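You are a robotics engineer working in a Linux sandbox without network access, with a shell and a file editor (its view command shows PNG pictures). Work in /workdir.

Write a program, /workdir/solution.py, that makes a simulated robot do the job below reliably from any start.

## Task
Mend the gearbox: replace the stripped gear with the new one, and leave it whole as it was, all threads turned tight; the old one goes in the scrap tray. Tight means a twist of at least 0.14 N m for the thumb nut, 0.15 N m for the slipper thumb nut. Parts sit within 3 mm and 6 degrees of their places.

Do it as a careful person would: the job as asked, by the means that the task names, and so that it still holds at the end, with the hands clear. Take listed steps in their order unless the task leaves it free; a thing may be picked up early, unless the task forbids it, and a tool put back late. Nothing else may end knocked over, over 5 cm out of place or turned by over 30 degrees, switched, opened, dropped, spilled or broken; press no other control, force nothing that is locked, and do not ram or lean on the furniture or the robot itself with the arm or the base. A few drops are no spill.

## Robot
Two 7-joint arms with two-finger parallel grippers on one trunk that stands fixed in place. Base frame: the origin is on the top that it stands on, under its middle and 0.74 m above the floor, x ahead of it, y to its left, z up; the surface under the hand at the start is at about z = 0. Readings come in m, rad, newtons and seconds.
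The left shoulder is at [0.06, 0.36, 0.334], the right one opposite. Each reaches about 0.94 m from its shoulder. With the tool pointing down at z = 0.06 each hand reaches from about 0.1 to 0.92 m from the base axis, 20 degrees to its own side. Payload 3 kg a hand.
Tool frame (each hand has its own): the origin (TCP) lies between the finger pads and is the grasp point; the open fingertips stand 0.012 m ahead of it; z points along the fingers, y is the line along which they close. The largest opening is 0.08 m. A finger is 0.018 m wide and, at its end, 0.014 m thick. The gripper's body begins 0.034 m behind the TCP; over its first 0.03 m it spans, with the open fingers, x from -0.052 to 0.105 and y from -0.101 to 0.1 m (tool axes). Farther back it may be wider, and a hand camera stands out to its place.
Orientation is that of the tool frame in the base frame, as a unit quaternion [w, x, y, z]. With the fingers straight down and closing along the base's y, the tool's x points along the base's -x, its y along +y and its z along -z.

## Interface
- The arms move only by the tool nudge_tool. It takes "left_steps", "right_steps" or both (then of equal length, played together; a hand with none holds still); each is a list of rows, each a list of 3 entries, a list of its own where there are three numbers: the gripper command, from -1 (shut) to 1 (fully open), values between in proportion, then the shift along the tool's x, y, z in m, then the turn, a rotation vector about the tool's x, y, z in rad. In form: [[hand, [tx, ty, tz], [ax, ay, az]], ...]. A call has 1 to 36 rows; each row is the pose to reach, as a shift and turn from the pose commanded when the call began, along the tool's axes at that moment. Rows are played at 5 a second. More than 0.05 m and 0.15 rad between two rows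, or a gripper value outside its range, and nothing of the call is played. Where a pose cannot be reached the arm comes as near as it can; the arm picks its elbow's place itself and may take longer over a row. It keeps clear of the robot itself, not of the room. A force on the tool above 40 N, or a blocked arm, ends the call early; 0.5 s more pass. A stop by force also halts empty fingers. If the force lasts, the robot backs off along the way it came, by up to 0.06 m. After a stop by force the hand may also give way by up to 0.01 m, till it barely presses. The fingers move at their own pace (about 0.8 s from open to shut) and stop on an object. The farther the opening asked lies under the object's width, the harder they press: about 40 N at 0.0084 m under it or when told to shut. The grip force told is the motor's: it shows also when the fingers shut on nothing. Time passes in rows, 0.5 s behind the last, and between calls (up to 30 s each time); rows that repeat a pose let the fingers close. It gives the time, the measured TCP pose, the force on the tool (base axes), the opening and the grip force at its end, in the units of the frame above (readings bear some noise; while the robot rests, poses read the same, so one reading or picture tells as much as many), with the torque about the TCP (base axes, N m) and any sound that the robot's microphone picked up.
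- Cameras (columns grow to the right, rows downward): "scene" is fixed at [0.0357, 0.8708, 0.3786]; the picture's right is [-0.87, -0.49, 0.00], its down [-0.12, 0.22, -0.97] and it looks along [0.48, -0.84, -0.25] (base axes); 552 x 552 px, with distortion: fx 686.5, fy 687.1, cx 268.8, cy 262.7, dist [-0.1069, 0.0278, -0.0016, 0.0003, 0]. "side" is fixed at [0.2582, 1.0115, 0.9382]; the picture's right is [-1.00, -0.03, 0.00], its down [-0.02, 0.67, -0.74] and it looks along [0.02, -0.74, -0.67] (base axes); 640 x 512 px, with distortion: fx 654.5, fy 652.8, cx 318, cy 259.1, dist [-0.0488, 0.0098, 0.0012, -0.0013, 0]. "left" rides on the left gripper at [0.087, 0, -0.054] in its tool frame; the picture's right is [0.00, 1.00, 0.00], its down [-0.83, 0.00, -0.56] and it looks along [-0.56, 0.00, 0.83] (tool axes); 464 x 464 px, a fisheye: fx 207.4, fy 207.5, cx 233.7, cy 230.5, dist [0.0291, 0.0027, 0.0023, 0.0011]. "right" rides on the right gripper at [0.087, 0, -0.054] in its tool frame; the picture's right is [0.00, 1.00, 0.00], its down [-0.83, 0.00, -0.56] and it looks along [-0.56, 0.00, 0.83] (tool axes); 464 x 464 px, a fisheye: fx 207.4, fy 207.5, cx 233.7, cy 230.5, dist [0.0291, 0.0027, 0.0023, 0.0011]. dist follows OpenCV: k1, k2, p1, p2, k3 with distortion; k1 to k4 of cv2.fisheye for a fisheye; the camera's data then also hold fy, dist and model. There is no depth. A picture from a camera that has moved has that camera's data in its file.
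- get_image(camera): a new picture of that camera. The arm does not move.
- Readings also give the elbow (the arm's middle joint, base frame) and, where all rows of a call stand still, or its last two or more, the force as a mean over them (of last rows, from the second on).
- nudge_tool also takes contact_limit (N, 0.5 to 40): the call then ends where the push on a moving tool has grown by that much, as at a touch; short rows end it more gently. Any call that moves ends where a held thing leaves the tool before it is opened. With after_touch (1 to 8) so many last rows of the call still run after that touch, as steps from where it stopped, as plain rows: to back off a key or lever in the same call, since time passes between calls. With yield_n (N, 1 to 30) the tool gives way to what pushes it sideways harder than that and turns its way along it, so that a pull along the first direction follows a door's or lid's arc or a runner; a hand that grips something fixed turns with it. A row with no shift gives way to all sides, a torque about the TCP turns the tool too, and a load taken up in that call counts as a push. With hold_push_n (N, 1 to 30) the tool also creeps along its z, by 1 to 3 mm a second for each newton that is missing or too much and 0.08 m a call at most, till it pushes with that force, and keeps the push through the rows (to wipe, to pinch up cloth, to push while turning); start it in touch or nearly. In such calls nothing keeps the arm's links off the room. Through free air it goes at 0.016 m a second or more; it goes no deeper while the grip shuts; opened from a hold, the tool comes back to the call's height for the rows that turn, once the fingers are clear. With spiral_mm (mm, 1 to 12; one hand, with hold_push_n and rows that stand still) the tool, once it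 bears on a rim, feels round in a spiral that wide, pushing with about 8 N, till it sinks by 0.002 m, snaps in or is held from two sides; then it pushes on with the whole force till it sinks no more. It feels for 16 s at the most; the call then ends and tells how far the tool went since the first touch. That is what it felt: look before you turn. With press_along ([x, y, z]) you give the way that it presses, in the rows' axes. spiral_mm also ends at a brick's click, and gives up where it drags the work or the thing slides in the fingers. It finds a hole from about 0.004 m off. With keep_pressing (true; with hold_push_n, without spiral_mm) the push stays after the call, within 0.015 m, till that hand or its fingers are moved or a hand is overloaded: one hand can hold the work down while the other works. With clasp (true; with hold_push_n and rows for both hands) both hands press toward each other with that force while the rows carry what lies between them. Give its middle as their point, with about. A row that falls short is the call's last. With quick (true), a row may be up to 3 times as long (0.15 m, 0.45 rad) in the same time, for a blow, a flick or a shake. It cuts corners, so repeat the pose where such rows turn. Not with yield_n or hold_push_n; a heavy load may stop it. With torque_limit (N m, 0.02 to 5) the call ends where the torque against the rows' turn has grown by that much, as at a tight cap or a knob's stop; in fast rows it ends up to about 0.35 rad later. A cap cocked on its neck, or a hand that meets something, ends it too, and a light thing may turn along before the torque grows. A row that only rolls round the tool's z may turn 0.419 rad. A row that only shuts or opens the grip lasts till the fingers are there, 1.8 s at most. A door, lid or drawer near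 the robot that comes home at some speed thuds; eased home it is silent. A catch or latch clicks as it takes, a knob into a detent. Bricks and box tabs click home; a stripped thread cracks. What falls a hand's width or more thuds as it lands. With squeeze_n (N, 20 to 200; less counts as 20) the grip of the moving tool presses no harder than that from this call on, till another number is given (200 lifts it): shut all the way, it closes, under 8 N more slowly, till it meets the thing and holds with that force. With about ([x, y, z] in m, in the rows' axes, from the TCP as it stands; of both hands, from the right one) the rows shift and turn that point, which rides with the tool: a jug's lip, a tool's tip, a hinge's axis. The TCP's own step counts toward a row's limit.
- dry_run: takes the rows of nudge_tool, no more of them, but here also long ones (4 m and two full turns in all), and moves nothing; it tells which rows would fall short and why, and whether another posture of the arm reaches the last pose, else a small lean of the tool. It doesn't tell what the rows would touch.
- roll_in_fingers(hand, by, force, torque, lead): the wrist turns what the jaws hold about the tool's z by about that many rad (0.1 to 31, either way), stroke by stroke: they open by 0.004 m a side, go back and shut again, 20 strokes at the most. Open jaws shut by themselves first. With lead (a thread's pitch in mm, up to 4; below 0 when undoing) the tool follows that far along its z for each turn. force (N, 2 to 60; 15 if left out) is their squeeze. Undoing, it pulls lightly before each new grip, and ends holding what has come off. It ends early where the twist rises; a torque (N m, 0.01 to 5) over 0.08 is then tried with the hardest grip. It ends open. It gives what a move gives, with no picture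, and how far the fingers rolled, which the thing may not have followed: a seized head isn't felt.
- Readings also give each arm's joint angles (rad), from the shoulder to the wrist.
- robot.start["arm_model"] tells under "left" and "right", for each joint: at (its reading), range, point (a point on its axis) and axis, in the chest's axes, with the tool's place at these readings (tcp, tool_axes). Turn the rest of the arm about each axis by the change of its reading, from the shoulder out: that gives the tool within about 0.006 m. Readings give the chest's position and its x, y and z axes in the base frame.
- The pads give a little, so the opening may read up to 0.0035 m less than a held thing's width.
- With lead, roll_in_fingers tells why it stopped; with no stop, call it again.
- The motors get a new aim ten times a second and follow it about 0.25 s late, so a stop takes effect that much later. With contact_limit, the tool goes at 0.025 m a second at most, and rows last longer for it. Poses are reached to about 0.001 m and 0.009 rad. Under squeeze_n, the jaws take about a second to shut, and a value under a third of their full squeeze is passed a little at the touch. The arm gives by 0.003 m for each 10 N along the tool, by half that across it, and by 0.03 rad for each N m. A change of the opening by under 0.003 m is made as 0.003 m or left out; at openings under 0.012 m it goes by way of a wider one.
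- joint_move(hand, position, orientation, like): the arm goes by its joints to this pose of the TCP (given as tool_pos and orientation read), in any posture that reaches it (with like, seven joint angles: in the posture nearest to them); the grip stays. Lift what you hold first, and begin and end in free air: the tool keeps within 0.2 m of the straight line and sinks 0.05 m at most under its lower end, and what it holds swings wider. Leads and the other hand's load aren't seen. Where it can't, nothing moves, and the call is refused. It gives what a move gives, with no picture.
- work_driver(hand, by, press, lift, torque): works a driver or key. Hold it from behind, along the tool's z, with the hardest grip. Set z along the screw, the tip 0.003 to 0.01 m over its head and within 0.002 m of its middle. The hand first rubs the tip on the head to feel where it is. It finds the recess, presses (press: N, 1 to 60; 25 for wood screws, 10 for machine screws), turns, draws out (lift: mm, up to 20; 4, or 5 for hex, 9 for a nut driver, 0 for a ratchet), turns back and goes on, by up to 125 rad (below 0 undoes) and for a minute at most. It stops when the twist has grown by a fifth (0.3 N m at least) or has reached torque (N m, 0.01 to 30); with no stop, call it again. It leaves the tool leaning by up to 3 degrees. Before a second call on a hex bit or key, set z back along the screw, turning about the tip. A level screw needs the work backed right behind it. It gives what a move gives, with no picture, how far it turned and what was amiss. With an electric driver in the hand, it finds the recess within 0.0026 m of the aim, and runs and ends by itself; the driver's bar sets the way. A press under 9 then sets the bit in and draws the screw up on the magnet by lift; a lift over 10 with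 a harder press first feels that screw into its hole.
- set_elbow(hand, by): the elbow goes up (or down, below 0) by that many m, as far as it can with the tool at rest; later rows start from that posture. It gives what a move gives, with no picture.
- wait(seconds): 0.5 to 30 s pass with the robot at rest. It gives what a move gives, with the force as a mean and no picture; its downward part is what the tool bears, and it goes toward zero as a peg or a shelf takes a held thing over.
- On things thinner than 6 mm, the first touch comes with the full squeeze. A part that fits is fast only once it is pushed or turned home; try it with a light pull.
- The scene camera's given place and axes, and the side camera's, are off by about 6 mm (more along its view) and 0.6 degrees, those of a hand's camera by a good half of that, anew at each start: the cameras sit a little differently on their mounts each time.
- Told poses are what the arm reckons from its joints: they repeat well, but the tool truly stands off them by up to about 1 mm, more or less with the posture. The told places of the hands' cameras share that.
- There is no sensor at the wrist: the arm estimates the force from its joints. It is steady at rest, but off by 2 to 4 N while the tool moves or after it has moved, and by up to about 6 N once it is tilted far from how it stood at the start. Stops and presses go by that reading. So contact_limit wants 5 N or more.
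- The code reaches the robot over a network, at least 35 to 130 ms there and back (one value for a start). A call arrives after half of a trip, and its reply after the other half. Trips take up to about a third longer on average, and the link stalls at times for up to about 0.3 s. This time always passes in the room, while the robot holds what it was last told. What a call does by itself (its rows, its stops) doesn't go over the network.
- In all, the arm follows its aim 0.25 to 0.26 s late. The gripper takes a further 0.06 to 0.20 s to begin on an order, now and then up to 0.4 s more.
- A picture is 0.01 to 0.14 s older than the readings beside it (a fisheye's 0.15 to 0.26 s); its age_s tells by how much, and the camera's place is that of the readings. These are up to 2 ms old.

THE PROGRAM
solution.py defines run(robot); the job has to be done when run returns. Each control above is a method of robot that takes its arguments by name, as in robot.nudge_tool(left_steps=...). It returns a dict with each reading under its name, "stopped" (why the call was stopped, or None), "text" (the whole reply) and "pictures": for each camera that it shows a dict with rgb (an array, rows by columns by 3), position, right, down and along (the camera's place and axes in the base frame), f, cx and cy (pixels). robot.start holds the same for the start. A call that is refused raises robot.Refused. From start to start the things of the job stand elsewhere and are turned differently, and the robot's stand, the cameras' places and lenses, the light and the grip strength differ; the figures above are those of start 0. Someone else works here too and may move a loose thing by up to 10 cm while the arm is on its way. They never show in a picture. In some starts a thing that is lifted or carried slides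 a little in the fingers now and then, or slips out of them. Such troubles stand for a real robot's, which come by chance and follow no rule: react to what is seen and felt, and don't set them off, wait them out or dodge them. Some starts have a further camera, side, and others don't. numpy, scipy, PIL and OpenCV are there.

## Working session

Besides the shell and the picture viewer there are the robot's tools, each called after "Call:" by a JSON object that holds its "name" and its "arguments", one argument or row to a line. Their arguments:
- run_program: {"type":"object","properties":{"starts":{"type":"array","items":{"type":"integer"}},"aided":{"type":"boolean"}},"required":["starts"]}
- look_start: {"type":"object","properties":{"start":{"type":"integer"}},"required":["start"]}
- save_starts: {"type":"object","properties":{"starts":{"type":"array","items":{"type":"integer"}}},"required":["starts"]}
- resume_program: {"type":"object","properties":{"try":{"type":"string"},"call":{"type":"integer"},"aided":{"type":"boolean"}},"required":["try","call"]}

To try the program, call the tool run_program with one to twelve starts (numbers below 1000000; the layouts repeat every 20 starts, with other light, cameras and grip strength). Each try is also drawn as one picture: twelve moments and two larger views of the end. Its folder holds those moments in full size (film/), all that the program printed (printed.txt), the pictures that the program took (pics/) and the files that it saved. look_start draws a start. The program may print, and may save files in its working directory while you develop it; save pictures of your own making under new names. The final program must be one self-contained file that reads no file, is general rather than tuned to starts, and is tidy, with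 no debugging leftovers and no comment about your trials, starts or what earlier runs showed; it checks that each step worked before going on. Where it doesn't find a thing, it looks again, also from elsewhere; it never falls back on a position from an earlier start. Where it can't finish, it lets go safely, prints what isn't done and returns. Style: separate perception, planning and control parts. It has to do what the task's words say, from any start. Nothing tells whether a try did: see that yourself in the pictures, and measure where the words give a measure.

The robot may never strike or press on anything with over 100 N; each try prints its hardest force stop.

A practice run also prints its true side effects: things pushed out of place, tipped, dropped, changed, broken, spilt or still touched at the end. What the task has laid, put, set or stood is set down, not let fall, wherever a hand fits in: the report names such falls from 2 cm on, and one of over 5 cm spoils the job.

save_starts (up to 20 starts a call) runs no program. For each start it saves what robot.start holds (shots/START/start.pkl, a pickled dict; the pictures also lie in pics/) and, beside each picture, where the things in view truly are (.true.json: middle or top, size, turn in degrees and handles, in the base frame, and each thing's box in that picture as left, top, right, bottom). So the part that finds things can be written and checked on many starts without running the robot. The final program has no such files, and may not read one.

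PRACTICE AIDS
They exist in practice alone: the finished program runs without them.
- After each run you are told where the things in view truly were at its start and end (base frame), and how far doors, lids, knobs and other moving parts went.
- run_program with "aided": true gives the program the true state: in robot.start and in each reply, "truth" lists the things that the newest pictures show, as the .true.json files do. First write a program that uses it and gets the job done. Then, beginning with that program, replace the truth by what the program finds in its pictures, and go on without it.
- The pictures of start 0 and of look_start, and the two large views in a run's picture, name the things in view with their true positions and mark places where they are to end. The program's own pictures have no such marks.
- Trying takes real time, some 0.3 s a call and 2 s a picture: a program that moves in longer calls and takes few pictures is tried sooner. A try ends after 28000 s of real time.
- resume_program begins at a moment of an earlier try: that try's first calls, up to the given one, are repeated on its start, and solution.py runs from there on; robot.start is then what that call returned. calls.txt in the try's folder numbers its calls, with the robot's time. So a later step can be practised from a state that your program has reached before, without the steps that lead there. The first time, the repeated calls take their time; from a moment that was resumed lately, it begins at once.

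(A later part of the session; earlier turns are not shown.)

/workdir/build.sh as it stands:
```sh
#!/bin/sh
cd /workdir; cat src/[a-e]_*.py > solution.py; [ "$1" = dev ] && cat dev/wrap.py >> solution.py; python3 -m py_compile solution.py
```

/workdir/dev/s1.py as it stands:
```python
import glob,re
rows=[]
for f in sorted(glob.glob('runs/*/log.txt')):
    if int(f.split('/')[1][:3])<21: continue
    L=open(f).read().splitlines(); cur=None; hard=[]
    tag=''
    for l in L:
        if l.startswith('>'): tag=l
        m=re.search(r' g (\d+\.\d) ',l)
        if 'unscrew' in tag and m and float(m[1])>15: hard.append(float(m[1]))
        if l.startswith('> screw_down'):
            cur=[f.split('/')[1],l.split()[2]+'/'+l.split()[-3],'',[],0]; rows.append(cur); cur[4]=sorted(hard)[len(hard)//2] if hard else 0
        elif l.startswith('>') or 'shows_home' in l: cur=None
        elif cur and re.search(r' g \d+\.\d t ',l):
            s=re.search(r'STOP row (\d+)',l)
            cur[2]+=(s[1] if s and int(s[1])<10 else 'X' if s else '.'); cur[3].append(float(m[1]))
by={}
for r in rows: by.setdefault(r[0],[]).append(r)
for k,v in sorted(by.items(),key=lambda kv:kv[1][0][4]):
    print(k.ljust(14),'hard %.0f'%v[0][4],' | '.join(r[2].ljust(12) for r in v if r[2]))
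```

Call:
{"name": "run_program", "arguments": {
  "starts": [300,229,107,111,110,118,114,100,101,119,103,132],
  "aided": true
}}

```text
start 300: the program ran to its end; ended at 1047 s after 562 calls; force stops 0; side effects: none; picture: runs/044_start300/film.png
truly, at the start (base frame, m): differential gear middle [0.31, 0.194, 0.034], turned -90.0 degrees; new gear middle [0.335, 0.323, 0.009], turned 172.0 degrees; gear cover middle [0.31, 0.165, 0.037], turned -90.0 degrees; inner slipper plate middle [0.31, 0.131, 0.053], turned -90.0 degrees; slipper spur gear middle [0.31, 0.131, 0.062], turned -90.0 degrees; pressure plate middle [0.31, 0.131, 0.071], turned -90.0 degrees; slipper spring middle [0.31, 0.131, 0.083], turned -90.0 degrees; thumb nut middle [0.31, 0.24, 0.055], turned -90.0 degrees; thumb nut middle [0.31, 0.09, 0.055], turned -90.0 degrees; slipper thumb nut middle [0.31, 0.131, 0.097], turned -90.0 degrees; scrap tray top [0.359, -0.05, 0.004], turned 129.0 degrees; gearbox leaflet middle [0.594, 0.204, 0.133], turned -85.0 degrees; orange t-shirt middle [0.601, 0.59, 0.039], its own corners (two of the hem, then the upper outer ends) [[0.682, 0.585, 0.006], [0.606, 0.567, 0.005], [0.585, 0.688, 0.005], [0.662, 0.517, 0.007]], the middle of its top edge [0.511, 0.643, 0.005], 17% lying open; laundry tub middle [0.61, 0.6, 0.045], turned -90.0 degrees
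truly, at the end (base frame, m): differential gear middle [0.31, 0.194, 0.034], turned -90.0 degrees; new gear middle [0.31, 0.154, 0.031], turned -143.0 degrees; gear cover middle [0.31, 0.165, 0.037], turned -90.0 degrees; inner slipper plate middle [0.31, 0.131, 0.053], turned -90.0 degrees; slipper spur gear middle [0.31, 0.131, 0.062], turned -91.0 degrees; pressure plate middle [0.31, 0.131, 0.071], turned -91.0 degrees; slipper spring middle [0.311, 0.13, 0.083], turned -89.0 degrees; thumb nut middle [0.31, 0.24, 0.055], turned -36.0 degrees; thumb nut middle [0.31, 0.09, 0.055], turned -82.0 degrees; slipper thumb nut middle [0.31, 0.131, 0.097], turned 135.0 degrees; stripped gear middle [0.359, -0.05, 0.013], turned -122.0 degrees; scrap tray top [0.359, -0.05, 0.004], turned 129.0 degrees; scrap tray middle [0.359, -0.05, 0.011], turned 129.0 degrees; black lead middle [0.335, -0.194, 0.003]; red lead middle [0.425, -0.194, 0.003]; white lead middle [0.245, -0.194, 0.003]
Starting over with the gear cover: the fingers are empty.
The gearbox is mended and the stripped gear is in the scrap tray.

start 229: the program ran to its end; ended at 1104 s after 590 calls; force stops 0; side effects: none; picture: runs/044_start229/film.png
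truly, at the start (base frame, m): differential gear middle [0.26, 0.194, 0.034], turned -90.0 degrees; new gear middle [0.204, 0.003, 0.009], turned 83.0 degrees; gear cover middle [0.26, 0.165, 0.037], turned -90.0 degrees; slipper spur gear middle [0.26, 0.131, 0.062], turned -90.0 degrees; pressure plate middle [0.26, 0.131, 0.071], turned -90.0 degrees; slipper spring middle [0.26, 0.131, 0.083], turned -90.0 degrees; thumb nut middle [0.26, 0.24, 0.055], turned -90.0 degrees; thumb nut middle [0.26, 0.09, 0.055], turned -90.0 degrees; slipper thumb nut middle [0.26, 0.131, 0.097], turned -90.0 degrees; scrap tray top [0.096, 0.164, 0.004], turned 64.0 degrees; gearbox leaflet middle [0.516, 0.19, 0.133], turned -86.0 degrees; orange t-shirt middle [0.551, 0.59, 0.039], its own corners (two of the hem, then the upper outer ends) [[0.631, 0.586, 0.006], [0.556, 0.567, 0.005], [0.534, 0.689, 0.005], [0.612, 0.517, 0.007]], the middle of its top edge [0.461, 0.643, 0.005], 17% lying open; laundry tub middle [0.56, 0.6, 0.045], turned -90.0 degrees
truly, at the end (base frame, m): differential gear middle [0.26, 0.194, 0.034], turned -90.0 degrees; new gear middle [0.26, 0.154, 0.031], turned -77.0 degrees; gear cover middle [0.26, 0.165, 0.037], turned -90.0 degrees; slipper spur gear middle [0.26, 0.131, 0.062], turned -93.0 degrees; pressure plate middle [0.26, 0.131, 0.071], turned -94.0 degrees; slipper spring middle [0.261, 0.13, 0.083], turned -45.0 degrees; thumb nut middle [0.26, 0.24, 0.055], turned -22.0 degrees; thumb nut middle [0.26, 0.09, 0.055], turned -81.0 degrees; slipper thumb nut middle [0.26, 0.131, 0.097], turned 112.0 degrees; stripped gear middle [0.096, 0.165, 0.013], turned -45.0 degrees; scrap tray top [0.096, 0.164, 0.004], turned 64.0 degrees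; scrap tray middle [0.096, 0.164, 0.011], turned 64.0 degrees; white lead middle [0.195, -0.194, 0.003]; gearbox leaflet middle [0.516, 0.19, 0.133], turned -86.0 degrees
Starting over with the new gear: the fingers are empty.
Starting over with the new gear: the right hand did not get to [0.249 0.035 0.019].
The gearbox is mended and the stripped gear is in the scrap tray.

start 107: the program ran to its end; ended at 940 s after 536 calls; force stops 0; side effects: none; picture: runs/044_start107/film.png
truly, at the start (base frame, m): differential gear middle [0.31, 0.244, 0.034], turned -90.0 degrees; new gear middle [0.291, -0.124, 0.009], turned -76.0 degrees; gear cover middle [0.31, 0.215, 0.037], turned -90.0 degrees; inner slipper plate middle [0.31, 0.181, 0.053], turned -90.0 degrees; slipper spur gear middle [0.31, 0.181, 0.062], turned -90.0 degrees; pressure plate middle [0.31, 0.181, 0.071], turned -90.0 degrees; slipper spring middle [0.31, 0.181, 0.083], turned -90.0 degrees; thumb nut middle [0.31, 0.29, 0.055], turned -90.0 degrees; thumb nut middle [0.31, 0.14, 0.055], turned -90.0 degrees; slipper thumb nut middle [0.31, 0.181, 0.097], turned -90.0 degrees; scrap tray top [0.301, 0.0, 0.004], turned -25.0 degrees; gearbox leaflet middle [0.609, 0.267, 0.133], turned -91.0 degrees; red lead middle [0.425, -0.144, 0.003]; scrap tray middle [0.301, 0.0, 0.011], turned -25.0 degrees; orange t-shirt middle [0.601, 0.64, 0.039], its own corners (two of the hem, then the upper outer ends) [[0.681, 0.636, 0.006], [0.606, 0.617, 0.005], [0.584, 0.739, 0.005], [0.662, 0.567, 0.007]], the middle of its top edge [0.511, 0.693, 0.005], 17% lying open; red plug middle [0.447, -0.22, 0.006], turned -179.0 degrees
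truly, at the end (base frame, m): differential gear middle [0.31, 0.244, 0.034], turned -90.0 degrees; new gear middle [0.31, 0.204, 0.031], turned 15.0 degrees; gear cover middle [0.31, 0.215, 0.037], turned -90.0 degrees; slipper spur gear middle [0.31, 0.181, 0.062], turned -90.0 degrees; pressure plate middle [0.31, 0.181, 0.071], turned -90.0 degrees; slipper spring middle [0.311, 0.18, 0.083], turned -91.0 degrees; thumb nut middle [0.31, 0.29, 0.055], turned -26.0 degrees; thumb nut middle [0.31, 0.14, 0.055], turned -70.0 degrees; slipper thumb nut middle [0.31, 0.181, 0.097], turned 164.0 degrees; stripped gear middle [0.301, 0.0, 0.013], turned -96.0 degrees; scrap tray top [0.301, 0.0, 0.004], turned -25.0 degrees; scrap tray middle [0.301, 0.0, 0.011], turned -25.0 degrees; black lead middle [0.335, -0.144, 0.003]; white lead middle [0.245, -0.144, 0.003]; red lead middle [0.425, -0.144, 0.003]; black plug middle [0.313, -0.22, 0.006], turned -179.0 degrees
The gearbox is mended and the stripped gear is in the scrap tray.

start 111: the program ran to its end; ended at 1087 s after 577 calls; force stops 0; side effects: none; picture: runs/044_start111/film.png
truly, at the start (base frame, m): differential gear middle [0.31, 0.194, 0.034], turned -90.0 degrees; new gear middle [0.424, 0.21, 0.009], turned 83.0 degrees; gear cover middle [0.31, 0.165, 0.037], turned -90.0 degrees; inner slipper plate middle [0.31, 0.131, 0.053], turned -90.0 degrees; slipper spur gear middle [0.31, 0.131, 0.062], turned -90.0 degrees; pressure plate middle [0.31, 0.131, 0.071], turned -90.0 degrees; slipper spring middle [0.31, 0.131, 0.083], turned -90.0 degrees; thumb nut middle [0.31, 0.24, 0.055], turned -90.0 degrees; thumb nut middle [0.31, 0.09, 0.055], turned -90.0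 degrees; slipper thumb nut middle [0.31, 0.131, 0.097], turned -90.0 degrees; scrap tray top [0.403, -0.061, 0.004], turned 172.0 degrees; gearbox leaflet middle [0.595, 0.131, 0.133], turned -93.0 degrees; scrap tray middle [0.403, -0.061, 0.011], turned 172.0 degrees; orange t-shirt middle [0.601, 0.59, 0.039], its own corners (two of the hem, then the upper outer ends) [[0.682, 0.585, 0.006], [0.606, 0.567, 0.005], [0.585, 0.688, 0.005], [0.662, 0.517, 0.007]], the middle of its top edge [0.511, 0.643, 0.005], 17% lying open; red lead middle [0.425, -0.194, 0.003]; laundry tub middle [0.61, 0.6, 0.045], turned -90.0 degrees
truly, at the end (base frame, m): differential gear middle [0.31, 0.194, 0.034], turned -90.0 degrees; new gear middle [0.31, 0.154, 0.031], turned 43.0 degrees; gear cover middle [0.31, 0.165, 0.037], turned -90.0 degrees; inner slipper plate middle [0.31, 0.131, 0.053], turned 165.0 degrees; slipper spur gear middle [0.31, 0.131, 0.062], turned -90.0 degrees; pressure plate middle [0.31, 0.131, 0.071], turned -76.0 degrees; slipper spring middle [0.31, 0.129, 0.083], turned -91.0 degrees; thumb nut middle [0.31, 0.24, 0.055], turned 144.0 degrees; thumb nut middle [0.31, 0.09, 0.055], turned -123.0 degrees; slipper thumb nut middle [0.31, 0.131, 0.097], turned 130.0 degrees; stripped gear middle [0.403, -0.061, 0.013], turned -118.0 degrees; scrap tray top [0.403, -0.061, 0.004], turned 172.0 degrees; scrap tray middle [0.403, -0.061, 0.011], turned 172.0 degrees; red lead middle [0.425, -0.194, 0.003]; black lead middle [0.335, -0.194, 0.003]; red plug middle [0.403, -0.27, 0.006], turned -179.0 degrees
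Starting over with the inner slipper plate: the fingers are empty.
The gearbox is mended and the stripped gear is in the scrap tray.

start 110: the program ran to its end; ended at 966 s after 609 calls; force stops 0; side effects: none; picture: runs/044_start110/film.png
truly, at the start (base frame, m): differential gear middle [0.31, 0.244, 0.034], turned -90.0 degrees; new gear middle [0.199, 0.076, 0.009], turned -8.0 degrees; gear cover middle [0.31, 0.215, 0.037], turned -90.0 degrees; slipper spur gear middle [0.31, 0.181, 0.062], turned -90.0 degrees; pressure plate middle [0.31, 0.181, 0.071], turned -90.0 degrees; slipper spring middle [0.31, 0.181, 0.083], turned -90.0 degrees; thumb nut middle [0.31, 0.29, 0.055], turned -90.0 degrees; thumb nut middle [0.31, 0.14, 0.055], turned -90.0 degrees; slipper thumb nut middle [0.31, 0.181, 0.097], turned -90.0 degrees; scrap tray top [0.369, -0.019, 0.004], turned 96.0 degrees; gearbox leaflet middle [0.609, 0.206, 0.133], turned -91.0 degrees; scrap tray middle [0.369, -0.019, 0.011], turned 96.0 degrees; orange t-shirt middle [0.601, 0.64, 0.039], its own corners (two of the hem, then the upper outer ends) [[0.681, 0.636, 0.006], [0.606, 0.617, 0.005], [0.584, 0.739, 0.005], [0.662, 0.567, 0.007]], the middle of its top edge [0.511, 0.693, 0.005], 17% lying open; red lead middle [0.425, -0.144, 0.003]; laundry tub middle [0.61, 0.65, 0.045], turned -90.0 degrees; black lead middle [0.335, -0.144, 0.003]
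truly, at the end (base frame, m): differential gear middle [0.31, 0.244, 0.034], turned -90.0 degrees; new gear middle [0.31, 0.204, 0.031], turned 77.0 degrees; gear cover middle [0.31, 0.216, 0.037], turned -90.0 degrees; slipper spur gear middle [0.31, 0.181, 0.062], turned -90.0 degrees; pressure plate middle [0.31, 0.181, 0.071], turned -60.0 degrees; slipper spring middle [0.311, 0.18, 0.083], turned -90.0 degrees; thumb nut middle [0.31, 0.29, 0.055], turned -22.0 degrees; thumb nut middle [0.31, 0.14, 0.055], turned -73.0 degrees; slipper thumb nut middle [0.31, 0.181, 0.097], turned 162.0 degrees; stripped gear middle [0.37, -0.019, 0.013], turned -154.0 degrees; scrap tray top [0.369, -0.019, 0.004], turned 96.0 degrees; scrap tray middle [0.369, -0.019, 0.011], turned 96.0 degrees; black lead middle [0.335, -0.144, 0.003]; red lead middle [0.425, -0.144, 0.003]; white lead middle [0.245, -0.144, 0.003]; black plug middle [0.357, -0.22, 0.006], turned -179.0 degrees
The gearbox is mended and the stripped gear is in the scrap tray.

start 118: the program ran to its end; ended at 920 s after 506 calls; force stops 0; side effects: none; picture: runs/044_start118/film.png
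truly, at the start (base frame, m): differential gear middle [0.31, 0.194, 0.034], turned -90.0 degrees; new gear middle [0.262, -0.001, 0.009], turned -75.0 degrees; gear cover middle [0.31, 0.165, 0.037], turned -90.0 degrees; inner slipper plate middle [0.31, 0.131, 0.053], turned -90.0 degrees; slipper spur gear middle [0.31, 0.131, 0.062], turned -90.0 degrees; pressure plate middle [0.31, 0.131, 0.071], turned -90.0 degrees; slipper spring middle [0.31, 0.131, 0.083], turned -90.0 degrees; thumb nut middle [0.31, 0.24, 0.055], turned -90.0 degrees; thumb nut middle [0.31, 0.09, 0.055], turned -90.0 degrees; slipper thumb nut middle [0.31, 0.131, 0.097], turned -90.0 degrees; scrap tray top [0.437, 0.024, 0.004], turned -69.0 degrees; gearbox leaflet middle [0.615, 0.211, 0.133], turned -89.0 degrees; scrap tray middle [0.437, 0.024, 0.011], turned -69.0 degrees; red lead middle [0.425, -0.194, 0.003]; orange t-shirt middle [0.601, 0.59, 0.039], its own corners (two of the hem, then the upper outer ends) [[0.681, 0.586, 0.006], [0.606, 0.567, 0.005], [0.584, 0.689, 0.005], [0.662, 0.517, 0.007]], the middle of its top edge [0.511, 0.643, 0.005], 17% lying open; laundry tub middle [0.61, 0.6, 0.045], turned -90.0 degrees
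truly, at the end (base frame, m): differential gear middle [0.31, 0.194, 0.034], turned -90.0 degrees; new gear middle [0.31, 0.154, 0.031], turned -29.0 degrees; gear cover middle [0.31, 0.165, 0.037], turned -90.0 degrees; inner slipper plate middle [0.31, 0.131, 0.053], turned 178.0 degrees; slipper spur gear middle [0.31, 0.131, 0.062], turned -92.0 degrees; pressure plate middle [0.31, 0.131, 0.071], turned -93.0 degrees; slipper spring middle [0.31, 0.129, 0.083], turned -92.0 degrees; thumb nut middle [0.31, 0.24, 0.055], turned 29.0 degrees; thumb nut middle [0.31, 0.09, 0.055], turned -85.0 degrees; slipper thumb nut middle [0.31, 0.131, 0.097], turned 100.0 degrees; stripped gear middle [0.436, 0.024, 0.013], turned -140.0 degrees; scrap tray top [0.437, 0.024, 0.004], turned -69.0 degrees; scrap tray middle [0.437, 0.024, 0.011], turned -69.0 degrees; gearbox leaflet middle [0.615, 0.211, 0.133], turned -89.0 degrees; red lead middle [0.425, -0.194, 0.003]; black lead middle [0.335, -0.194, 0.003]
The gearbox is mended and the stripped gear is in the scrap tray.

start 114: the program ran to its end; ended at 972 s after 509 calls; force stops 0; side effects: none; picture: runs/044_start114/film.png
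truly, at the start (base frame, m): differential gear middle [0.31, 0.194, 0.034], turned -90.0 degrees; new gear middle [0.192, -0.068, 0.009], turned -123.0 degrees; gear cover middle [0.31, 0.165, 0.037], turned -90.0 degrees; slipper spur gear middle [0.31, 0.131, 0.062], turned -90.0 degrees; pressure plate middle [0.31, 0.131, 0.071], turned -90.0 degrees; slipper spring middle [0.31, 0.131, 0.083], turned -90.0 degrees; thumb nut middle [0.31, 0.24, 0.055], turned -90.0 degrees; thumb nut middle [0.31, 0.09, 0.055], turned -90.0 degrees; slipper thumb nut middle [0.31, 0.131, 0.097], turned -90.0 degrees; scrap tray top [0.417, -0.06, 0.004], turned -51.0 degrees; gearbox leaflet middle [0.601, 0.106, 0.133], turned -90.0 degrees; scrap tray middle [0.417, -0.06, 0.011], turned -51.0 degrees; red lead middle [0.425, -0.194, 0.003]; red plug middle [0.447, -0.27, 0.006], turned -179.0 degrees; orange t-shirt middle [0.601, 0.59, 0.039], its own corners (two of the hem, then the upper outer ends) [[0.682, 0.585, 0.006], [0.606, 0.567, 0.005], [0.585, 0.688, 0.005], [0.662, 0.517, 0.007]], the middle of its top edge [0.511, 0.643, 0.005], 17% lying open; red plug middle [0.403, -0.27, 0.006], turned -179.0 degrees
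truly, at the end (base frame, m): differential gear middle [0.31, 0.194, 0.034], turned -90.0 degrees; new gear middle [0.31, 0.154, 0.031], turned -63.0 degrees; gear cover middle [0.31, 0.165, 0.037], turned -90.0 degrees; slipper spur gear middle [0.31, 0.131, 0.062], turned -89.0 degrees; pressure plate middle [0.31, 0.131, 0.071], turned -75.0 degrees; slipper spring middle [0.31, 0.129, 0.083], turned -89.0 degrees; thumb nut middle [0.31, 0.24, 0.055], turned 67.0 degrees; thumb nut middle [0.31, 0.09, 0.055], turned -121.0 degrees; slipper thumb nut middle [0.31, 0.131, 0.097], turned 96.0 degrees; stripped gear middle [0.418, -0.059, 0.013], turned -161.0 degrees; scrap tray top [0.417, -0.06, 0.004], turned -51.0 degrees; scrap tray middle [0.417, -0.06, 0.011], turned -51.0 degrees; red lead middle [0.425, -0.194, 0.003]; black lead middle [0.335, -0.194, 0.003]; gearbox leaflet middle [0.601, 0.106, 0.133], turned -90.0 degrees; red plug middle [0.403, -0.27, 0.006], turned -179.0 degrees
The gearbox is mended and the stripped gear is in the scrap tray.

start 100: the program ran to its end; ended at 995 s after 546 calls; force stops 0; side effects: none; picture: runs/044_start100/film.png
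truly, at the start (base frame, m): differential gear middle [0.31, 0.194, 0.034], turned -90.0 degrees; new gear middle [0.335, 0.323, 0.009], turned 172.0 degrees; gear cover middle [0.31, 0.165, 0.037], turned -90.0 degrees; slipper spur gear middle [0.31, 0.131, 0.062], turned -90.0 degrees; pressure plate middle [0.31, 0.131, 0.071], turned -90.0 degrees; slipper spring middle [0.31, 0.131, 0.083], turned -90.0 degrees; thumb nut middle [0.31, 0.24, 0.055], turned -90.0 degrees; thumb nut middle [0.31, 0.09, 0.055], turned -90.0 degrees; slipper thumb nut middle [0.31, 0.131, 0.097], turned -90.0 degrees; scrap tray top [0.359, -0.05, 0.004], turned 129.0 degrees; gearbox leaflet middle [0.594, 0.205, 0.133], turned -85.0 degrees; orange t-shirt middle [0.601, 0.59, 0.039], its own corners (two of the hem, then the upper outer ends) [[0.681, 0.586, 0.006], [0.606, 0.567, 0.005], [0.584, 0.689, 0.005], [0.662, 0.517, 0.007]], the middle of its top edge [0.511, 0.643, 0.005], 17% lying open; laundry tub middle [0.61, 0.6, 0.045], turned -90.0 degrees; scrap tray middle [0.359, -0.05, 0.011], turned 129.0 degrees; red lead middle [0.425, -0.194, 0.003]
truly, at the end (base frame, m): differential gear middle [0.31, 0.194, 0.034], turned -90.0 degrees; new gear middle [0.31, 0.154, 0.031], turned 133.0 degrees; gear cover middle [0.31, 0.165, 0.037], turned -90.0 degrees; slipper spur gear middle [0.31, 0.131, 0.062], turned -89.0 degrees; pressure plate middle [0.31, 0.131, 0.071], turned -90.0 degrees; slipper spring middle [0.31, 0.129, 0.083], turned -90.0 degrees; thumb nut middle [0.31, 0.24, 0.055], turned -6.0 degrees; thumb nut middle [0.31, 0.09, 0.055], turned -77.0 degrees; slipper thumb nut middle [0.31, 0.131, 0.097], turned 106.0 degrees; stripped gear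 middle [0.359, -0.049, 0.013], turned -121.0 degrees; scrap tray top [0.359, -0.05, 0.004], turned 129.0 degrees; scrap tray middle [0.359, -0.05, 0.011], turned 129.0 degrees; black lead middle [0.335, -0.194, 0.003]; red lead middle [0.425, -0.194, 0.003]; white lead middle [0.245, -0.194, 0.003]; black plug middle [0.357, -0.27, 0.006], turned -179.0 degrees
Starting over with the new gear: the fingers are empty.
The gearbox is mended and the stripped gear is in the scrap tray.

start 101: the program ran to its end; ended at 943 s after 503 calls; force stops 0; side effects: none; picture: runs/044_start101/film.png
truly, at the start (base frame, m): differential gear middle [0.31, 0.294, 0.034], turned -90.0 degrees; new gear middle [0.17, 0.014, 0.009], turned -155.0 degrees; gear cover middle [0.31, 0.265, 0.037], turned -90.0 degrees; slipper spur gear middle [0.31, 0.231, 0.062], turned -90.0 degrees; pressure plate middle [0.31, 0.231, 0.071], turned -90.0 degrees; slipper spring middle [0.31, 0.231, 0.083], turned -90.0 degrees; thumb nut middle [0.31, 0.34, 0.055], turned -90.0 degrees; thumb nut middle [0.31, 0.19, 0.055], turned -90.0 degrees; slipper thumb nut middle [0.31, 0.231, 0.097], turned -90.0 degrees; scrap tray top [0.159, 0.178, 0.004], turned 112.0 degrees; gearbox leaflet middle [0.53, 0.287, 0.133], turned -86.0 degrees; red lead middle [0.425, -0.094, 0.003]; red plug middle [0.447, -0.17, 0.006], turned -179.0 degrees; red plug middle [0.403, -0.17, 0.006], turned -179.0 degrees; black lead middle [0.335, -0.094, 0.003]
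truly, at the end (base frame, m): differential gear middle [0.31, 0.294, 0.034], turned -90.0 degrees; new gear middle [0.31, 0.254, 0.031], turned -65.0 degrees; gear cover middle [0.31, 0.265, 0.037], turned -90.0 degrees; slipper spur gear middle [0.31, 0.231, 0.062], turned -90.0 degrees; pressure plate middle [0.31, 0.231, 0.071], turned -90.0 degrees; slipper spring middle [0.311, 0.23, 0.083], turned -90.0 degrees; thumb nut middle [0.31, 0.34, 0.055], turned 117.0 degrees; thumb nut middle [0.31, 0.19, 0.055], turned -80.0 degrees; slipper thumb nut middle [0.31, 0.231, 0.097], turned 70.0 degrees; stripped gear middle [0.158, 0.178, 0.013], turned -178.0 degrees; scrap tray top [0.159, 0.178, 0.004], turned 112.0 degrees; scrap tray middle [0.159, 0.178, 0.011], turned 112.0 degrees; white lead middle [0.245, -0.094, 0.003]; black lead middle [0.335, -0.094, 0.003]; gearbox leaflet middle [0.53, 0.287, 0.133], turned -86.0 degrees; white plug middle [0.223, -0.168, 0.006], turned -137.0 degrees
The gearbox is mended and the stripped gear is in the scrap tray.

start 119: the program ran to its end; ended at 950 s after 542 calls; force stops 0; side effects: none; picture: runs/044_start119/film.png
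truly, at the start (base frame, m): differential gear middle [0.31, 0.194, 0.034], turned -90.0 degrees; new gear middle [0.33, -0.01, 0.009], turned 12.0 degrees; gear cover middle [0.31, 0.165, 0.037], turned -90.0 degrees; slipper spur gear middle [0.31, 0.131, 0.062], turned -90.0 degrees; pressure plate middle [0.31, 0.131, 0.071], turned -90.0 degrees; slipper spring middle [0.31, 0.131, 0.083], turned -90.0 degrees; thumb nut middle [0.31, 0.24, 0.055], turned -90.0 degrees; thumb nut middle [0.31, 0.09, 0.055], turned -90.0 degrees; slipper thumb nut middle [0.31, 0.131, 0.097], turned -90.0 degrees; scrap tray top [0.145, 0.087, 0.004], turned -139.0 degrees; gearbox leaflet middle [0.567, 0.087, 0.133], turned -81.0 degrees; orange t-shirt middle [0.601, 0.59, 0.039], its own corners (two of the hem, then the upper outer ends) [[0.681, 0.586, 0.006], [0.606, 0.567, 0.005], [0.584, 0.689, 0.005], [0.662, 0.517, 0.007]], the middle of its top edge [0.511, 0.643, 0.005], 17% lying open; laundry tub middle [0.61, 0.6, 0.045], turned -90.0 degrees; red lead middle [0.425, -0.194, 0.003]
truly, at the end (base frame, m): differential gear middle [0.31, 0.194, 0.034], turned -90.0 degrees; new gear middle [0.31, 0.154, 0.031], turned 27.0 degrees; gear cover middle [0.31, 0.165, 0.037], turned -90.0 degrees; slipper spur gear middle [0.31, 0.131, 0.062], turned -91.0 degrees; pressure plate middle [0.31, 0.131, 0.071], turned -74.0 degrees; slipper spring middle [0.31, 0.13, 0.083], turned -120.0 degrees; thumb nut middle [0.31, 0.24, 0.055], turned -32.0 degrees; thumb nut middle [0.31, 0.09, 0.055], turned -100.0 degrees; slipper thumb nut middle [0.31, 0.131, 0.097], turned 65.0 degrees; stripped gear middle [0.143, 0.089, 0.013], turned -70.0 degrees; scrap tray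 top [0.145, 0.087, 0.004], turned -139.0 degrees; scrap tray middle [0.145, 0.087, 0.011], turned -139.0 degrees; white lead middle [0.245, -0.194, 0.003]; black lead middle [0.335, -0.194, 0.003]; gearbox leaflet middle [0.567, 0.087, 0.133], turned -81.0 degrees
The gearbox is mended and the stripped gear is in the scrap tray.

start 103: the program ran to its end; ended at 1073 s after 569 calls; force stops 0; side effects: none; picture: runs/044_start103/film.png
truly, at the start (base frame, m): differential gear middle [0.31, 0.194, 0.034], turned -90.0 degrees; new gear middle [0.248, 0.193, 0.009], turned -81.0 degrees; gear cover middle [0.31, 0.165, 0.037], turned -90.0 degrees; inner slipper plate middle [0.31, 0.131, 0.053], turned -90.0 degrees; slipper spur gear middle [0.31, 0.131, 0.062], turned -90.0 degrees; pressure plate middle [0.31, 0.131, 0.071], turned -90.0 degrees; slipper spring middle [0.31, 0.131, 0.083], turned -90.0 degrees; thumb nut middle [0.31, 0.24, 0.055], turned -90.0 degrees; thumb nut middle [0.31, 0.09, 0.055], turned -90.0 degrees; slipper thumb nut middle [0.31, 0.131, 0.097], turned -90.0 degrees; scrap tray top [0.373, -0.002, 0.004], turned 39.0 degrees; gearbox leaflet middle [0.586, 0.159, 0.133], turned -90.0 degrees; orange t-shirt middle [0.601, 0.59, 0.039], its own corners (two of the hem, then the upper outer ends) [[0.682, 0.585, 0.006], [0.606, 0.567, 0.005], [0.585, 0.688, 0.005], [0.662, 0.517, 0.007]], the middle of its top edge [0.511, 0.643, 0.005], 17% lying open; laundry tub middle [0.61, 0.6, 0.045], turned -90.0 degrees; scrap tray middle [0.373, -0.002, 0.011], turned 39.0 degrees; red lead middle [0.425, -0.194, 0.003]
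truly, at the end (base frame, m): differential gear middle [0.31, 0.194, 0.034], turned -90.0 degrees; new gear middle [0.31, 0.154, 0.031], turned -168.0 degrees; gear cover middle [0.31, 0.165, 0.037], turned -90.0 degrees; inner slipper plate middle [0.31, 0.131, 0.053], turned -90.0 degrees; slipper spur gear middle [0.31, 0.131, 0.062], turned -76.0 degrees; pressure plate middle [0.31, 0.131, 0.071], turned -90.0 degrees; slipper spring middle [0.31, 0.129, 0.083], turned -88.0 degrees; thumb nut middle [0.31, 0.24, 0.055], turned -23.0 degrees; thumb nut middle [0.31, 0.09, 0.055], turned -103.0 degrees; slipper thumb nut middle [0.31, 0.131, 0.097], turned 103.0 degrees; stripped gear middle [0.372, -0.002, 0.013], turned -71.0 degrees; scrap tray top [0.373, -0.002, 0.004], turned 39.0 degrees; scrap tray middle [0.373, -0.002, 0.011], turned 39.0 degrees; black lead middle [0.335, -0.194, 0.003]; red lead middle [0.425, -0.194, 0.003]; gearbox leaflet middle [0.586, 0.159, 0.133], turned -90.0 degrees
Starting over with the gear cover: the fingers are empty.
The gearbox is mended and the stripped gear is in the scrap tray.

start 132: the program ran to its end; ended at 930 s after 507 calls; force stops 0; side effects: none; picture: runs/044_start132/film.png
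truly, at the start (base frame, m): differential gear middle [0.31, 0.194, 0.034], turned -90.0 degrees; new gear middle [0.234, 0.068, 0.009], turned 153.0 degrees; gear cover middle [0.31, 0.165, 0.037], turned -90.0 degrees; slipper spur gear middle [0.31, 0.131, 0.062], turned -90.0 degrees; pressure plate middle [0.31, 0.131, 0.071], turned -90.0 degrees; slipper spring middle [0.31, 0.131, 0.083], turned -90.0 degrees; thumb nut middle [0.31, 0.24, 0.055], turned -90.0 degrees; thumb nut middle [0.31, 0.09, 0.055], turned -90.0 degrees; slipper thumb nut middle [0.31, 0.131, 0.097], turned -90.0 degrees; scrap tray top [0.431, 0.205, 0.004], turned 103.0 degrees; gearbox leaflet middle [0.604, 0.115, 0.133], turned -93.0 degrees; orange t-shirt middle [0.601, 0.59, 0.039], its own corners (two of the hem, then the upper outer ends) [[0.682, 0.585, 0.006], [0.606, 0.567, 0.005], [0.585, 0.688, 0.005], [0.662, 0.517, 0.007]], the middle of its top edge [0.511, 0.643, 0.005], 17% lying open; laundry tub middle [0.61, 0.6, 0.045], turned -90.0 degrees; scrap tray middle [0.431, 0.205, 0.011], turned 103.0 degrees; red lead middle [0.425, -0.194, 0.003]; black lead middle [0.335, -0.194, 0.003]
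truly, at the end (base frame, m): differential gear middle [0.31, 0.194, 0.034], turned -90.0 degrees; new gear middle [0.31, 0.154, 0.031], turned 63.0 degrees; gear cover middle [0.31, 0.165, 0.037], turned -90.0 degrees; inner slipper plate middle [0.31, 0.131, 0.053], turned -105.0 degrees; slipper spur gear middle [0.31, 0.131, 0.062], turned -90.0 degrees; pressure plate middle [0.31, 0.131, 0.071], turned -91.0 degrees; slipper spring middle [0.309, 0.13, 0.083], turned -90.0 degrees; thumb nut middle [0.31, 0.24, 0.055], turned 96.0 degrees; thumb nut middle [0.31, 0.09, 0.055], turned -68.0 degrees; slipper thumb nut middle [0.31, 0.131, 0.097], turned 98.0 degrees; stripped gear middle [0.433, 0.205, 0.013], turned -148.0 degrees; scrap tray top [0.431, 0.205, 0.004], turned 103.0 degrees; scrap tray middle [0.431, 0.205, 0.011], turned 103.0 degrees; gearbox leaflet middle [0.604, 0.115, 0.133], turned -93.0 degrees
The gearbox is mended and the stripped gear is in the scrap tray.
```

```bash
cd /workdir && ./build.sh && python3 dev/s1.py | grep 044; echo; grep -n -A75 "^! .*new gear" runs/044_start229/log.txt | cut -c1-190 | head -150
```

```text
044_start101   hard 39 222          | 222          | 323         
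044_start119   hard 39 333          | .2.222       | 222         
044_start103   hard 40 3.5.33.322   | 222          | 333         
044_start100   hard 46 225          | .222         | 232         
044_start114   hard 49 222          | 333          | 33.622      
044_start118   hard 50 222          | 324          | 23.332      
044_start132   hard 50 2.22.223     | 225          | 333         
044_start110   hard 52 232          | 22X          | 32.822      
044_start107   hard 53 33.333       | X22          | 332         
044_start111   hard 54 2.22.232     | X...222      | .282        
044_start229   hard 54 2.2.522      | 532          | 223         
044_start300   hard 54 5.325        | 222          | 222         

260:!  pick_up new gear Slipped the fingers are empty
261-> recover new gear t450 real691
262-  252 t451.2 r 1 (204.6,3.1,20.2) y105 F [-1.5, 0.6, 1.6] Tz 0.19 j0.1 op 11.9 g 0.0   
263-  253 t452.6 r 4 (204.7,2.9,135.1) y105 F [-0.9, 0.8, -1.2] Tz -0.07 j0.3 op 11.9 g 0.0   
264-  256 t455.5 r 9 (203.9,3.6,135.2) y-0 F [-0.5, 0.1, 0.5] Tz 0.0 j0.3 op 79.6 g 0.0 q  
265-  257 pic 
266-  260 t458.1 r 7 (204.7,3.3,134.9) y85 F [-0.6, -0.5, -0.4] Tz 0.07 j0.3 op 79.6 g 0.1 q  
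267-  261 pic 
268-  264 t460.8 r 7 (203.9,2.7,134.8) y170 F [-0.6, 1.0, 0.7] Tz 0.03 j0.2 op 79.6 g 0.0 q  
269-  265 pic 
270-  268 t463.5 r 7 (204.6,3.5,135.0) y-110 F [-0.9, 1.2, 0.3] Tz 0.09 j0.2 op 79.6 g 0.0 q  
271-  269 pic 
272-LOC new gear at (204.4,3.2) calls 253 269 -> ('(249.3,35.1,9.9)', 7) truth {((0.248, 0.034, 0.009), 0)} cpu14
273-  272 t478.4 r 3 (250.3,35.8,134.9) y-110 F [-2.0, 0.9, 0.8] Tz 0.03 j0.1 op 79.6 g 0.1 q  
274-  273 pic 
275-  276 t481.1 r 7 (249.8,35.9,134.7) y170 F [-0.6, 0.2, 0.7] Tz 0.09 j0.1 op 79.6 g 0.1 q  
276-  277 pic 
277-  280 t484.1 r 7 (249.9,35.8,135.0) y85 F [-1.2, 0.8, 0.8] Tz 0.0 j0.1 op 79.6 g 0.0 q  
278-  281 pic 
279-  284 t486.7 r 7 (249.9,35.7,134.9) y0 F [-1.3, 0.3, 0.2] Tz 0.09 j0.0 op 79.6 g 0.1 q  
280-  285 pic 
281-LOC new gear at (250.0,35.8) calls 269 285 -> ('(248.6,34.8,9.1)', 3) truth {((0.248, 0.034, 0.009), 0)} cpu14
282-> pick_up new gear t487 real770
283-  289 t501.5 r 3 (248.7,35.1,135.6) y45 F [-0.8, 1.1, 0.7] Tz 0.15 j0.1 op 64.8 g 0.0 q  
284-  290 t502.9 r 4 (248.4,35.1,99.4) y45 F [-1.0, 0.8, 1.5] Tz 0.22 j0.0 op 43.6 g 0.1   
285-  291 pic 
286-    sight (249.4,34.7,0.0) y-0.1 L0.97 A0.99 T0.97 S1.00 ERR new gear (1.4,0.7,-0.5) tilt 0 yaw 85.0
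287-= spot new gear True
288-  292 t504.7 r 2 (248.7,35.2,42.6) y45 F [-1.6, 0.9, 1.5] Tz 0.24 j0.0 op 39.6 g 0.1   
289-  293 t506.6 r 5 (249.2,35.9,22.0) y45 F [0.7, -0.6, 2.4] Tz 0.24 j0.0 op 39.6 g 0.2 c STOP row 5 : the force on the tool changed by as much as was asked 
290:!  pick_up new gear Blocked the right hand did not get to [0.249 0.035 0.019]
291-> recover new gear t507 real787
292-  294 t508.0 r 4 (248.8,34.4,135.0) y45 F [-0.4, 1.4, -1.2] Tz 0.04 j0.0 op 39.6 g 0.1   
293-  297 t510.2 r 5 (250.0,34.0,135.0) y-0 F [-1.3, 1.9, 0.0] Tz 0.05 j0.0 op 79.6 g 0.0 q  
294-  298 pic 
295-  301 t512.9 r 7 (249.7,34.0,134.7) y85 F [-0.4, -0.9, 0.1] Tz 0.09 j0.1 op 79.6 g 0.1 q  
296-  302 pic 
297-  305 t515.8 r 7 (249.4,35.3,134.4) y170 F [-0.5, 0.0, 0.8] Tz 0.05 j0.2 op 79.6 g 0.0 q  
298-  306 pic 
299-  309 t518.6 r 7 (249.2,35.0,134.8) y-110 F [-0.2, 1.3, 0.7] Tz 0.03 j0.3 op 79.6 g 0.1 q  
300-  310 pic 
301-LOC new gear at (249.4,34.7) calls 294 310 -> ('(248.4,34.7,9.3)', 4) truth {((0.248, 0.034, 0.009), 0)} cpu13
302-> pick_up new gear t519 real819
303-  314 t532.3 r 1 (247.8,34.9,135.0) y-105 F [-0.2, 0.3, 0.3] Tz -0.03 j0.3 op 62.3 g 0.0 q  
304-  315 t533.8 r 4 (248.1,34.5,100.1) y-105 F [-0.4, 0.8, 0.8] Tz 0.0 j0.3 op 41.4 g 0.1   
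305-  316 pic 
306-    sight (248.8,33.6,0.0) y-0.1 L0.97 A0.99 T0.99 S1.00 ERR new gear (0.8,-0.4,-0.5) tilt 0 yaw 85.0
307-= spot new gear True
308-  317 t535.5 r 2 (248.7,34.2,43.0) y-105 F [-0.3, 0.0, 0.1] Tz 0.12 j0.2 op 41.4 g 0.1   
309-  318 t537.1 r 5 (249.1,33.9,18.9) y-105 F [-0.9, 1.4, 1.0] Tz 0.13 j0.2 op 41.4 g 0.1 c  
310-  319 t539.1 r 1 (249.0,33.4,19.3) y-105 F [-1.4, 0.5, 0.0] Tz 0.02 j0.2 op 26.3 g 15.3 s  
311-  320 t541.2 r 4 (249.0,33.5,135.2) y-105 F [-2.5, -0.1, -0.3] Tz -0.18 j0.8 op 26.3 g 16.6   
312-> fit new gear t541 real840
313-  322 t546.0 r 20 (259.1,142.3,135.2) y106 F [-0.2, -0.4, 0.8] Tz 0.15 j0.3 op 26.3 g 16.2   
314-  323 t547.1 r 2 (260.5,153.6,135.3) y90 F [0.4, -1.4, 0.1] Tz 0.06 j0.2 op 26.3 g 15.7   
315-  324 t548.5 r 4 (260.1,153.6,68.3) y90 F [-0.7, 1.0, 2.7] Tz 0.28 j0.2 op 26.3 g 16.3   
316-  325 t549.8 r 1 (260.3,153.7,68.2) y90 F [-0.9, -0.4, 2.1] Tz 0.29 j0.2 op 25.9 g 30.5 s  
317-  326 t557.6 r 10 (260.6,154.3,41.1) y89 F [0.0, 0.3, 1.9] Tz 0.1 j0.2 op 25.6 g 29.8 hsp STOP row 10 : it sank and bears again, or is held from two sides {'the right tool went since the
318-  327 t558.6 r 1 (260.5,154.3,41.0) y89 F [-0.1, 0.6, 1.2] Tz 0.1 j0.2 op 39.6 g 0.0   
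319-  328 t560.2 r 5 (260.5,154.2,134.6) y89 F [0.6, 1.4, -0.2] Tz 0.02 j0.3 op 39.6 g 0.1   
320-  329 pic 
321-    home L0.79 A0.85 S1.00
322-= shows_home new gear True
323-> pick_up gear cover t560 real876
324-  333 t564.0 r 9 (324.1,7.3,134.8) y-120 F [-1.4, 1.9, -0.7] Tz -0.03 j0.9 op 56.9 g 0.1 q  
325-  334 t565.3 r 3 (323.8,7.1,100.1) y-120 F [-2.3, 0.9, 1.4] Tz 0.14 j0.5 op 56.9 g 0.1   
326-  335 pic 
327-    sight (319.2,-0.8,0.0) y149.9 L0.96 A1.00 T0.99 S1.00 ERR gear cover (0.2,-0.8,-0.0) tilt 0 yaw 60.0
328-= spot gear cover True
329-  336 t567.8 r 2 (322.8,5.8,47.7) y-120 F [-1.7, 0.9, 1.6] Tz 0.14 j-0.0 op 56.9 g 0.1   
330-  337 t569.7 r 6 (323.0,5.5,19.4) y-120 F [-1.1, 0.9, 0.9] Tz 0.2 j-0.4 op 56.9 g 0.0 c  
331-  338 t571.1 r 1 (323.0,5.3,19.2) y-120 F [-0.4, 0.3, 0.5] Tz 0.16 j-0.4 op 41.4 g 41.2 s  
332-  339 t572.8 r 4 (324.0,5.3,134.8) y-120 F [-0.8, 1.2, -0.6] Tz -0.01 j0.9 op 41.4 g 41.4   
333-> fit gear cover t573 real896
334-  341 t577.7 r 20 (260.2,157.2,135.5) y90 F [-0.6, 0.8, -0.6] Tz 0.1 j0.5 op 41.4 g 41.6   
335-  342 t578.7 r 2 (261.4,157.0,111.8) y90 F [-0.9, 0.6, 0.9] Tz 0.12 j0.5 op 41.4 g 41.6   
336-  343 t579.5 r 1 (260.5,156.9,111.0) y90 F [-0.9, 0.1, 0.7] Tz 0.13 j0.5 op 41.4 g 41.4 s  
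337-  344 t601.3 r 10 (260.5,157.8,44.3) y90 F [-3.2, -1.4, 8.4] Tz 0.45 j0.4 op 41.4 g 42.2 hsp  {'the right tool went since the first touch': [-0.0002, -0.0001, -0.0007]}
338-  345 t602.8 r 1 (260.5,157.7,44.2) y90 F [-0.1, 0.7, 0.6] Tz 0.14 j0.4 op 56.5 g 0.0   
339-  346 t604.4 r 5 (262.4,156.9,131.6) y90 F [-0.3, 2.2, -0.4] Tz -0.03 j0.5 op 56.5 g 0.0   
340-  347 t605.6 r 3 (260.5,158.3,134.8) y90 F [-0.9, 1.5, -0.9] Tz 0.0 j0.5 op 56.5 g 0.1   
341-  348 pic 
342-    home L0.98 A0.08 S1.00
343-= shows_home gear cover True
344-> pick_up thumb nut by the slipper t606 real976
345-  352 t608.0 r 1 (269.8,119.9,134.3) y90 F [-0.4, 1.9, 1.0] Tz 0.11 j0.5 op 36.0 g 0.2 q  
346-  353 t609.0 r 2 (269.8,120.2,134.8) y60 F [-2.2, -0.7, 1.7] Tz 0.04 j0.4 op 36.0 g 0.1 q  
347-  354 t610.8 r 5 (440.7,-120.2,135.4) y60 F [-2.9, 0.4, 0.5] Tz -0.02 j0.3 op 36.0 g 0.0 q  
348-  355 t612.2 r 4 (440.4,-119.9,100.5) y60 F [-2.2, 0.5, 0.7] Tz 0.08 j0.2 op 36.0 g 0.1   
349-  356 pic 
350-    sight (440.2,-120.2,0.0) y-30.0 L0.81 A1.00 T0.90 S1.00 ERR thumb nut (0.2,-1.2,0.0) tilt 0 yaw -138.0
351-= spot thumb nut by the slipper True
352-  357 t613.7 r 2 (439.8,-120.5,34.7) y60 F [-0.7, 0.3, 0.6] Tz 0.06 j0.1 op 36.0 g 0.1   
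353-  358 t615.2 r 4 (440.2,-120.1,15.3) y60 F [-1.4, 0.3, 1.7] Tz 0.18 j0.1 op 36.0 g 0.1 c  
354-  359 t617.4 r 1 (440.1,-120.1,15.0) y60 F [-1.3, 0.3, 1.7] Tz 0.15 j0.1 op 19.1 g 16.1 s  
355-  360 t618.8 r 4 (440.4,-119.9,135.5) y60 F [-1.2, 1.7, -1.6] Tz -0.15 j0.3 op 19.1 g 16.1   
356-> fit thumb nut by the slipper t619 real996
357-  362 t621.9 r 11 (260.9,89.8,134.5) y142 F [0.4, 0.2, 0.8] Tz 0.0 j0.6 op 19.1 g 16.6   
358-  363 t623.1 r 3 (261.6,90.1,76.8) y142 F [-0.5, -0.2, 1.0] Tz 0.15 j0.5 op 19.1 g 16.0   
359-  364 t624.5 r 1 (261.3,89.9,76.8) y142 F [-0.3, -0.5, 1.5] Tz 0.16 j0.5 op 18.7 g 31.1 s  
360-  365 t628.4 r 10 (260.4,89.6,68.1) y142 F [-0.5, 1.6, 1.6] Tz 0.14 j0.5 op 18.7 g 31.0 hsp STOP row 10 : it sank and bears again, or is held from two sides {'the right tool went since t
361-> screw_down thumb nut by the slipper t628 real1016
362-  366 t630.2 r 5 (259.9,89.6,67.8) y38 F [-2.2, 0.0, 2.5] Tz 0.16 j0.1 op 18.7 g 30.7 h  
363-  367 t631.4 r 2 (259.9,89.6,67.8) y38 F [0.0, 4.5, -9.7] Tz 0.16 j0.1 op 18.7 g 31.2   
364-  368 t632.2 r 1 (259.9,89.6,67.8) y38 F [-1.9, -0.7, 2.8] Tz 0.15 j0.1 op 18.7 g 30.8   
365-= comes_away  False
```

```bash
cd /workdir && ./build.sh && python3 dev/lint.py; mkdir -p keep/src_045 && cp src/*.py keep/src_045/ && cp solution.py keep/solution_045.py; tail -16 solution.py
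```

```text
unused def run 1771
long lines >120: 0 max 120
            self.arm.rise(0.22)


def run(robot):
    job = Job(robot)
    steps = list(job.steps())
    for index, (_, step) in enumerate(steps):
        try:
            step()
        except (Failure, robot.Refused) as trouble:
            print(f"Stopped: {trouble}.")
            print("Not done: " + "; ".join(name for name, _ in steps[index:]) + ".")
            break
    else:
        print("The gearbox is mended and the stripped gear is in the scrap tray.")
    job.stand_clear()
```

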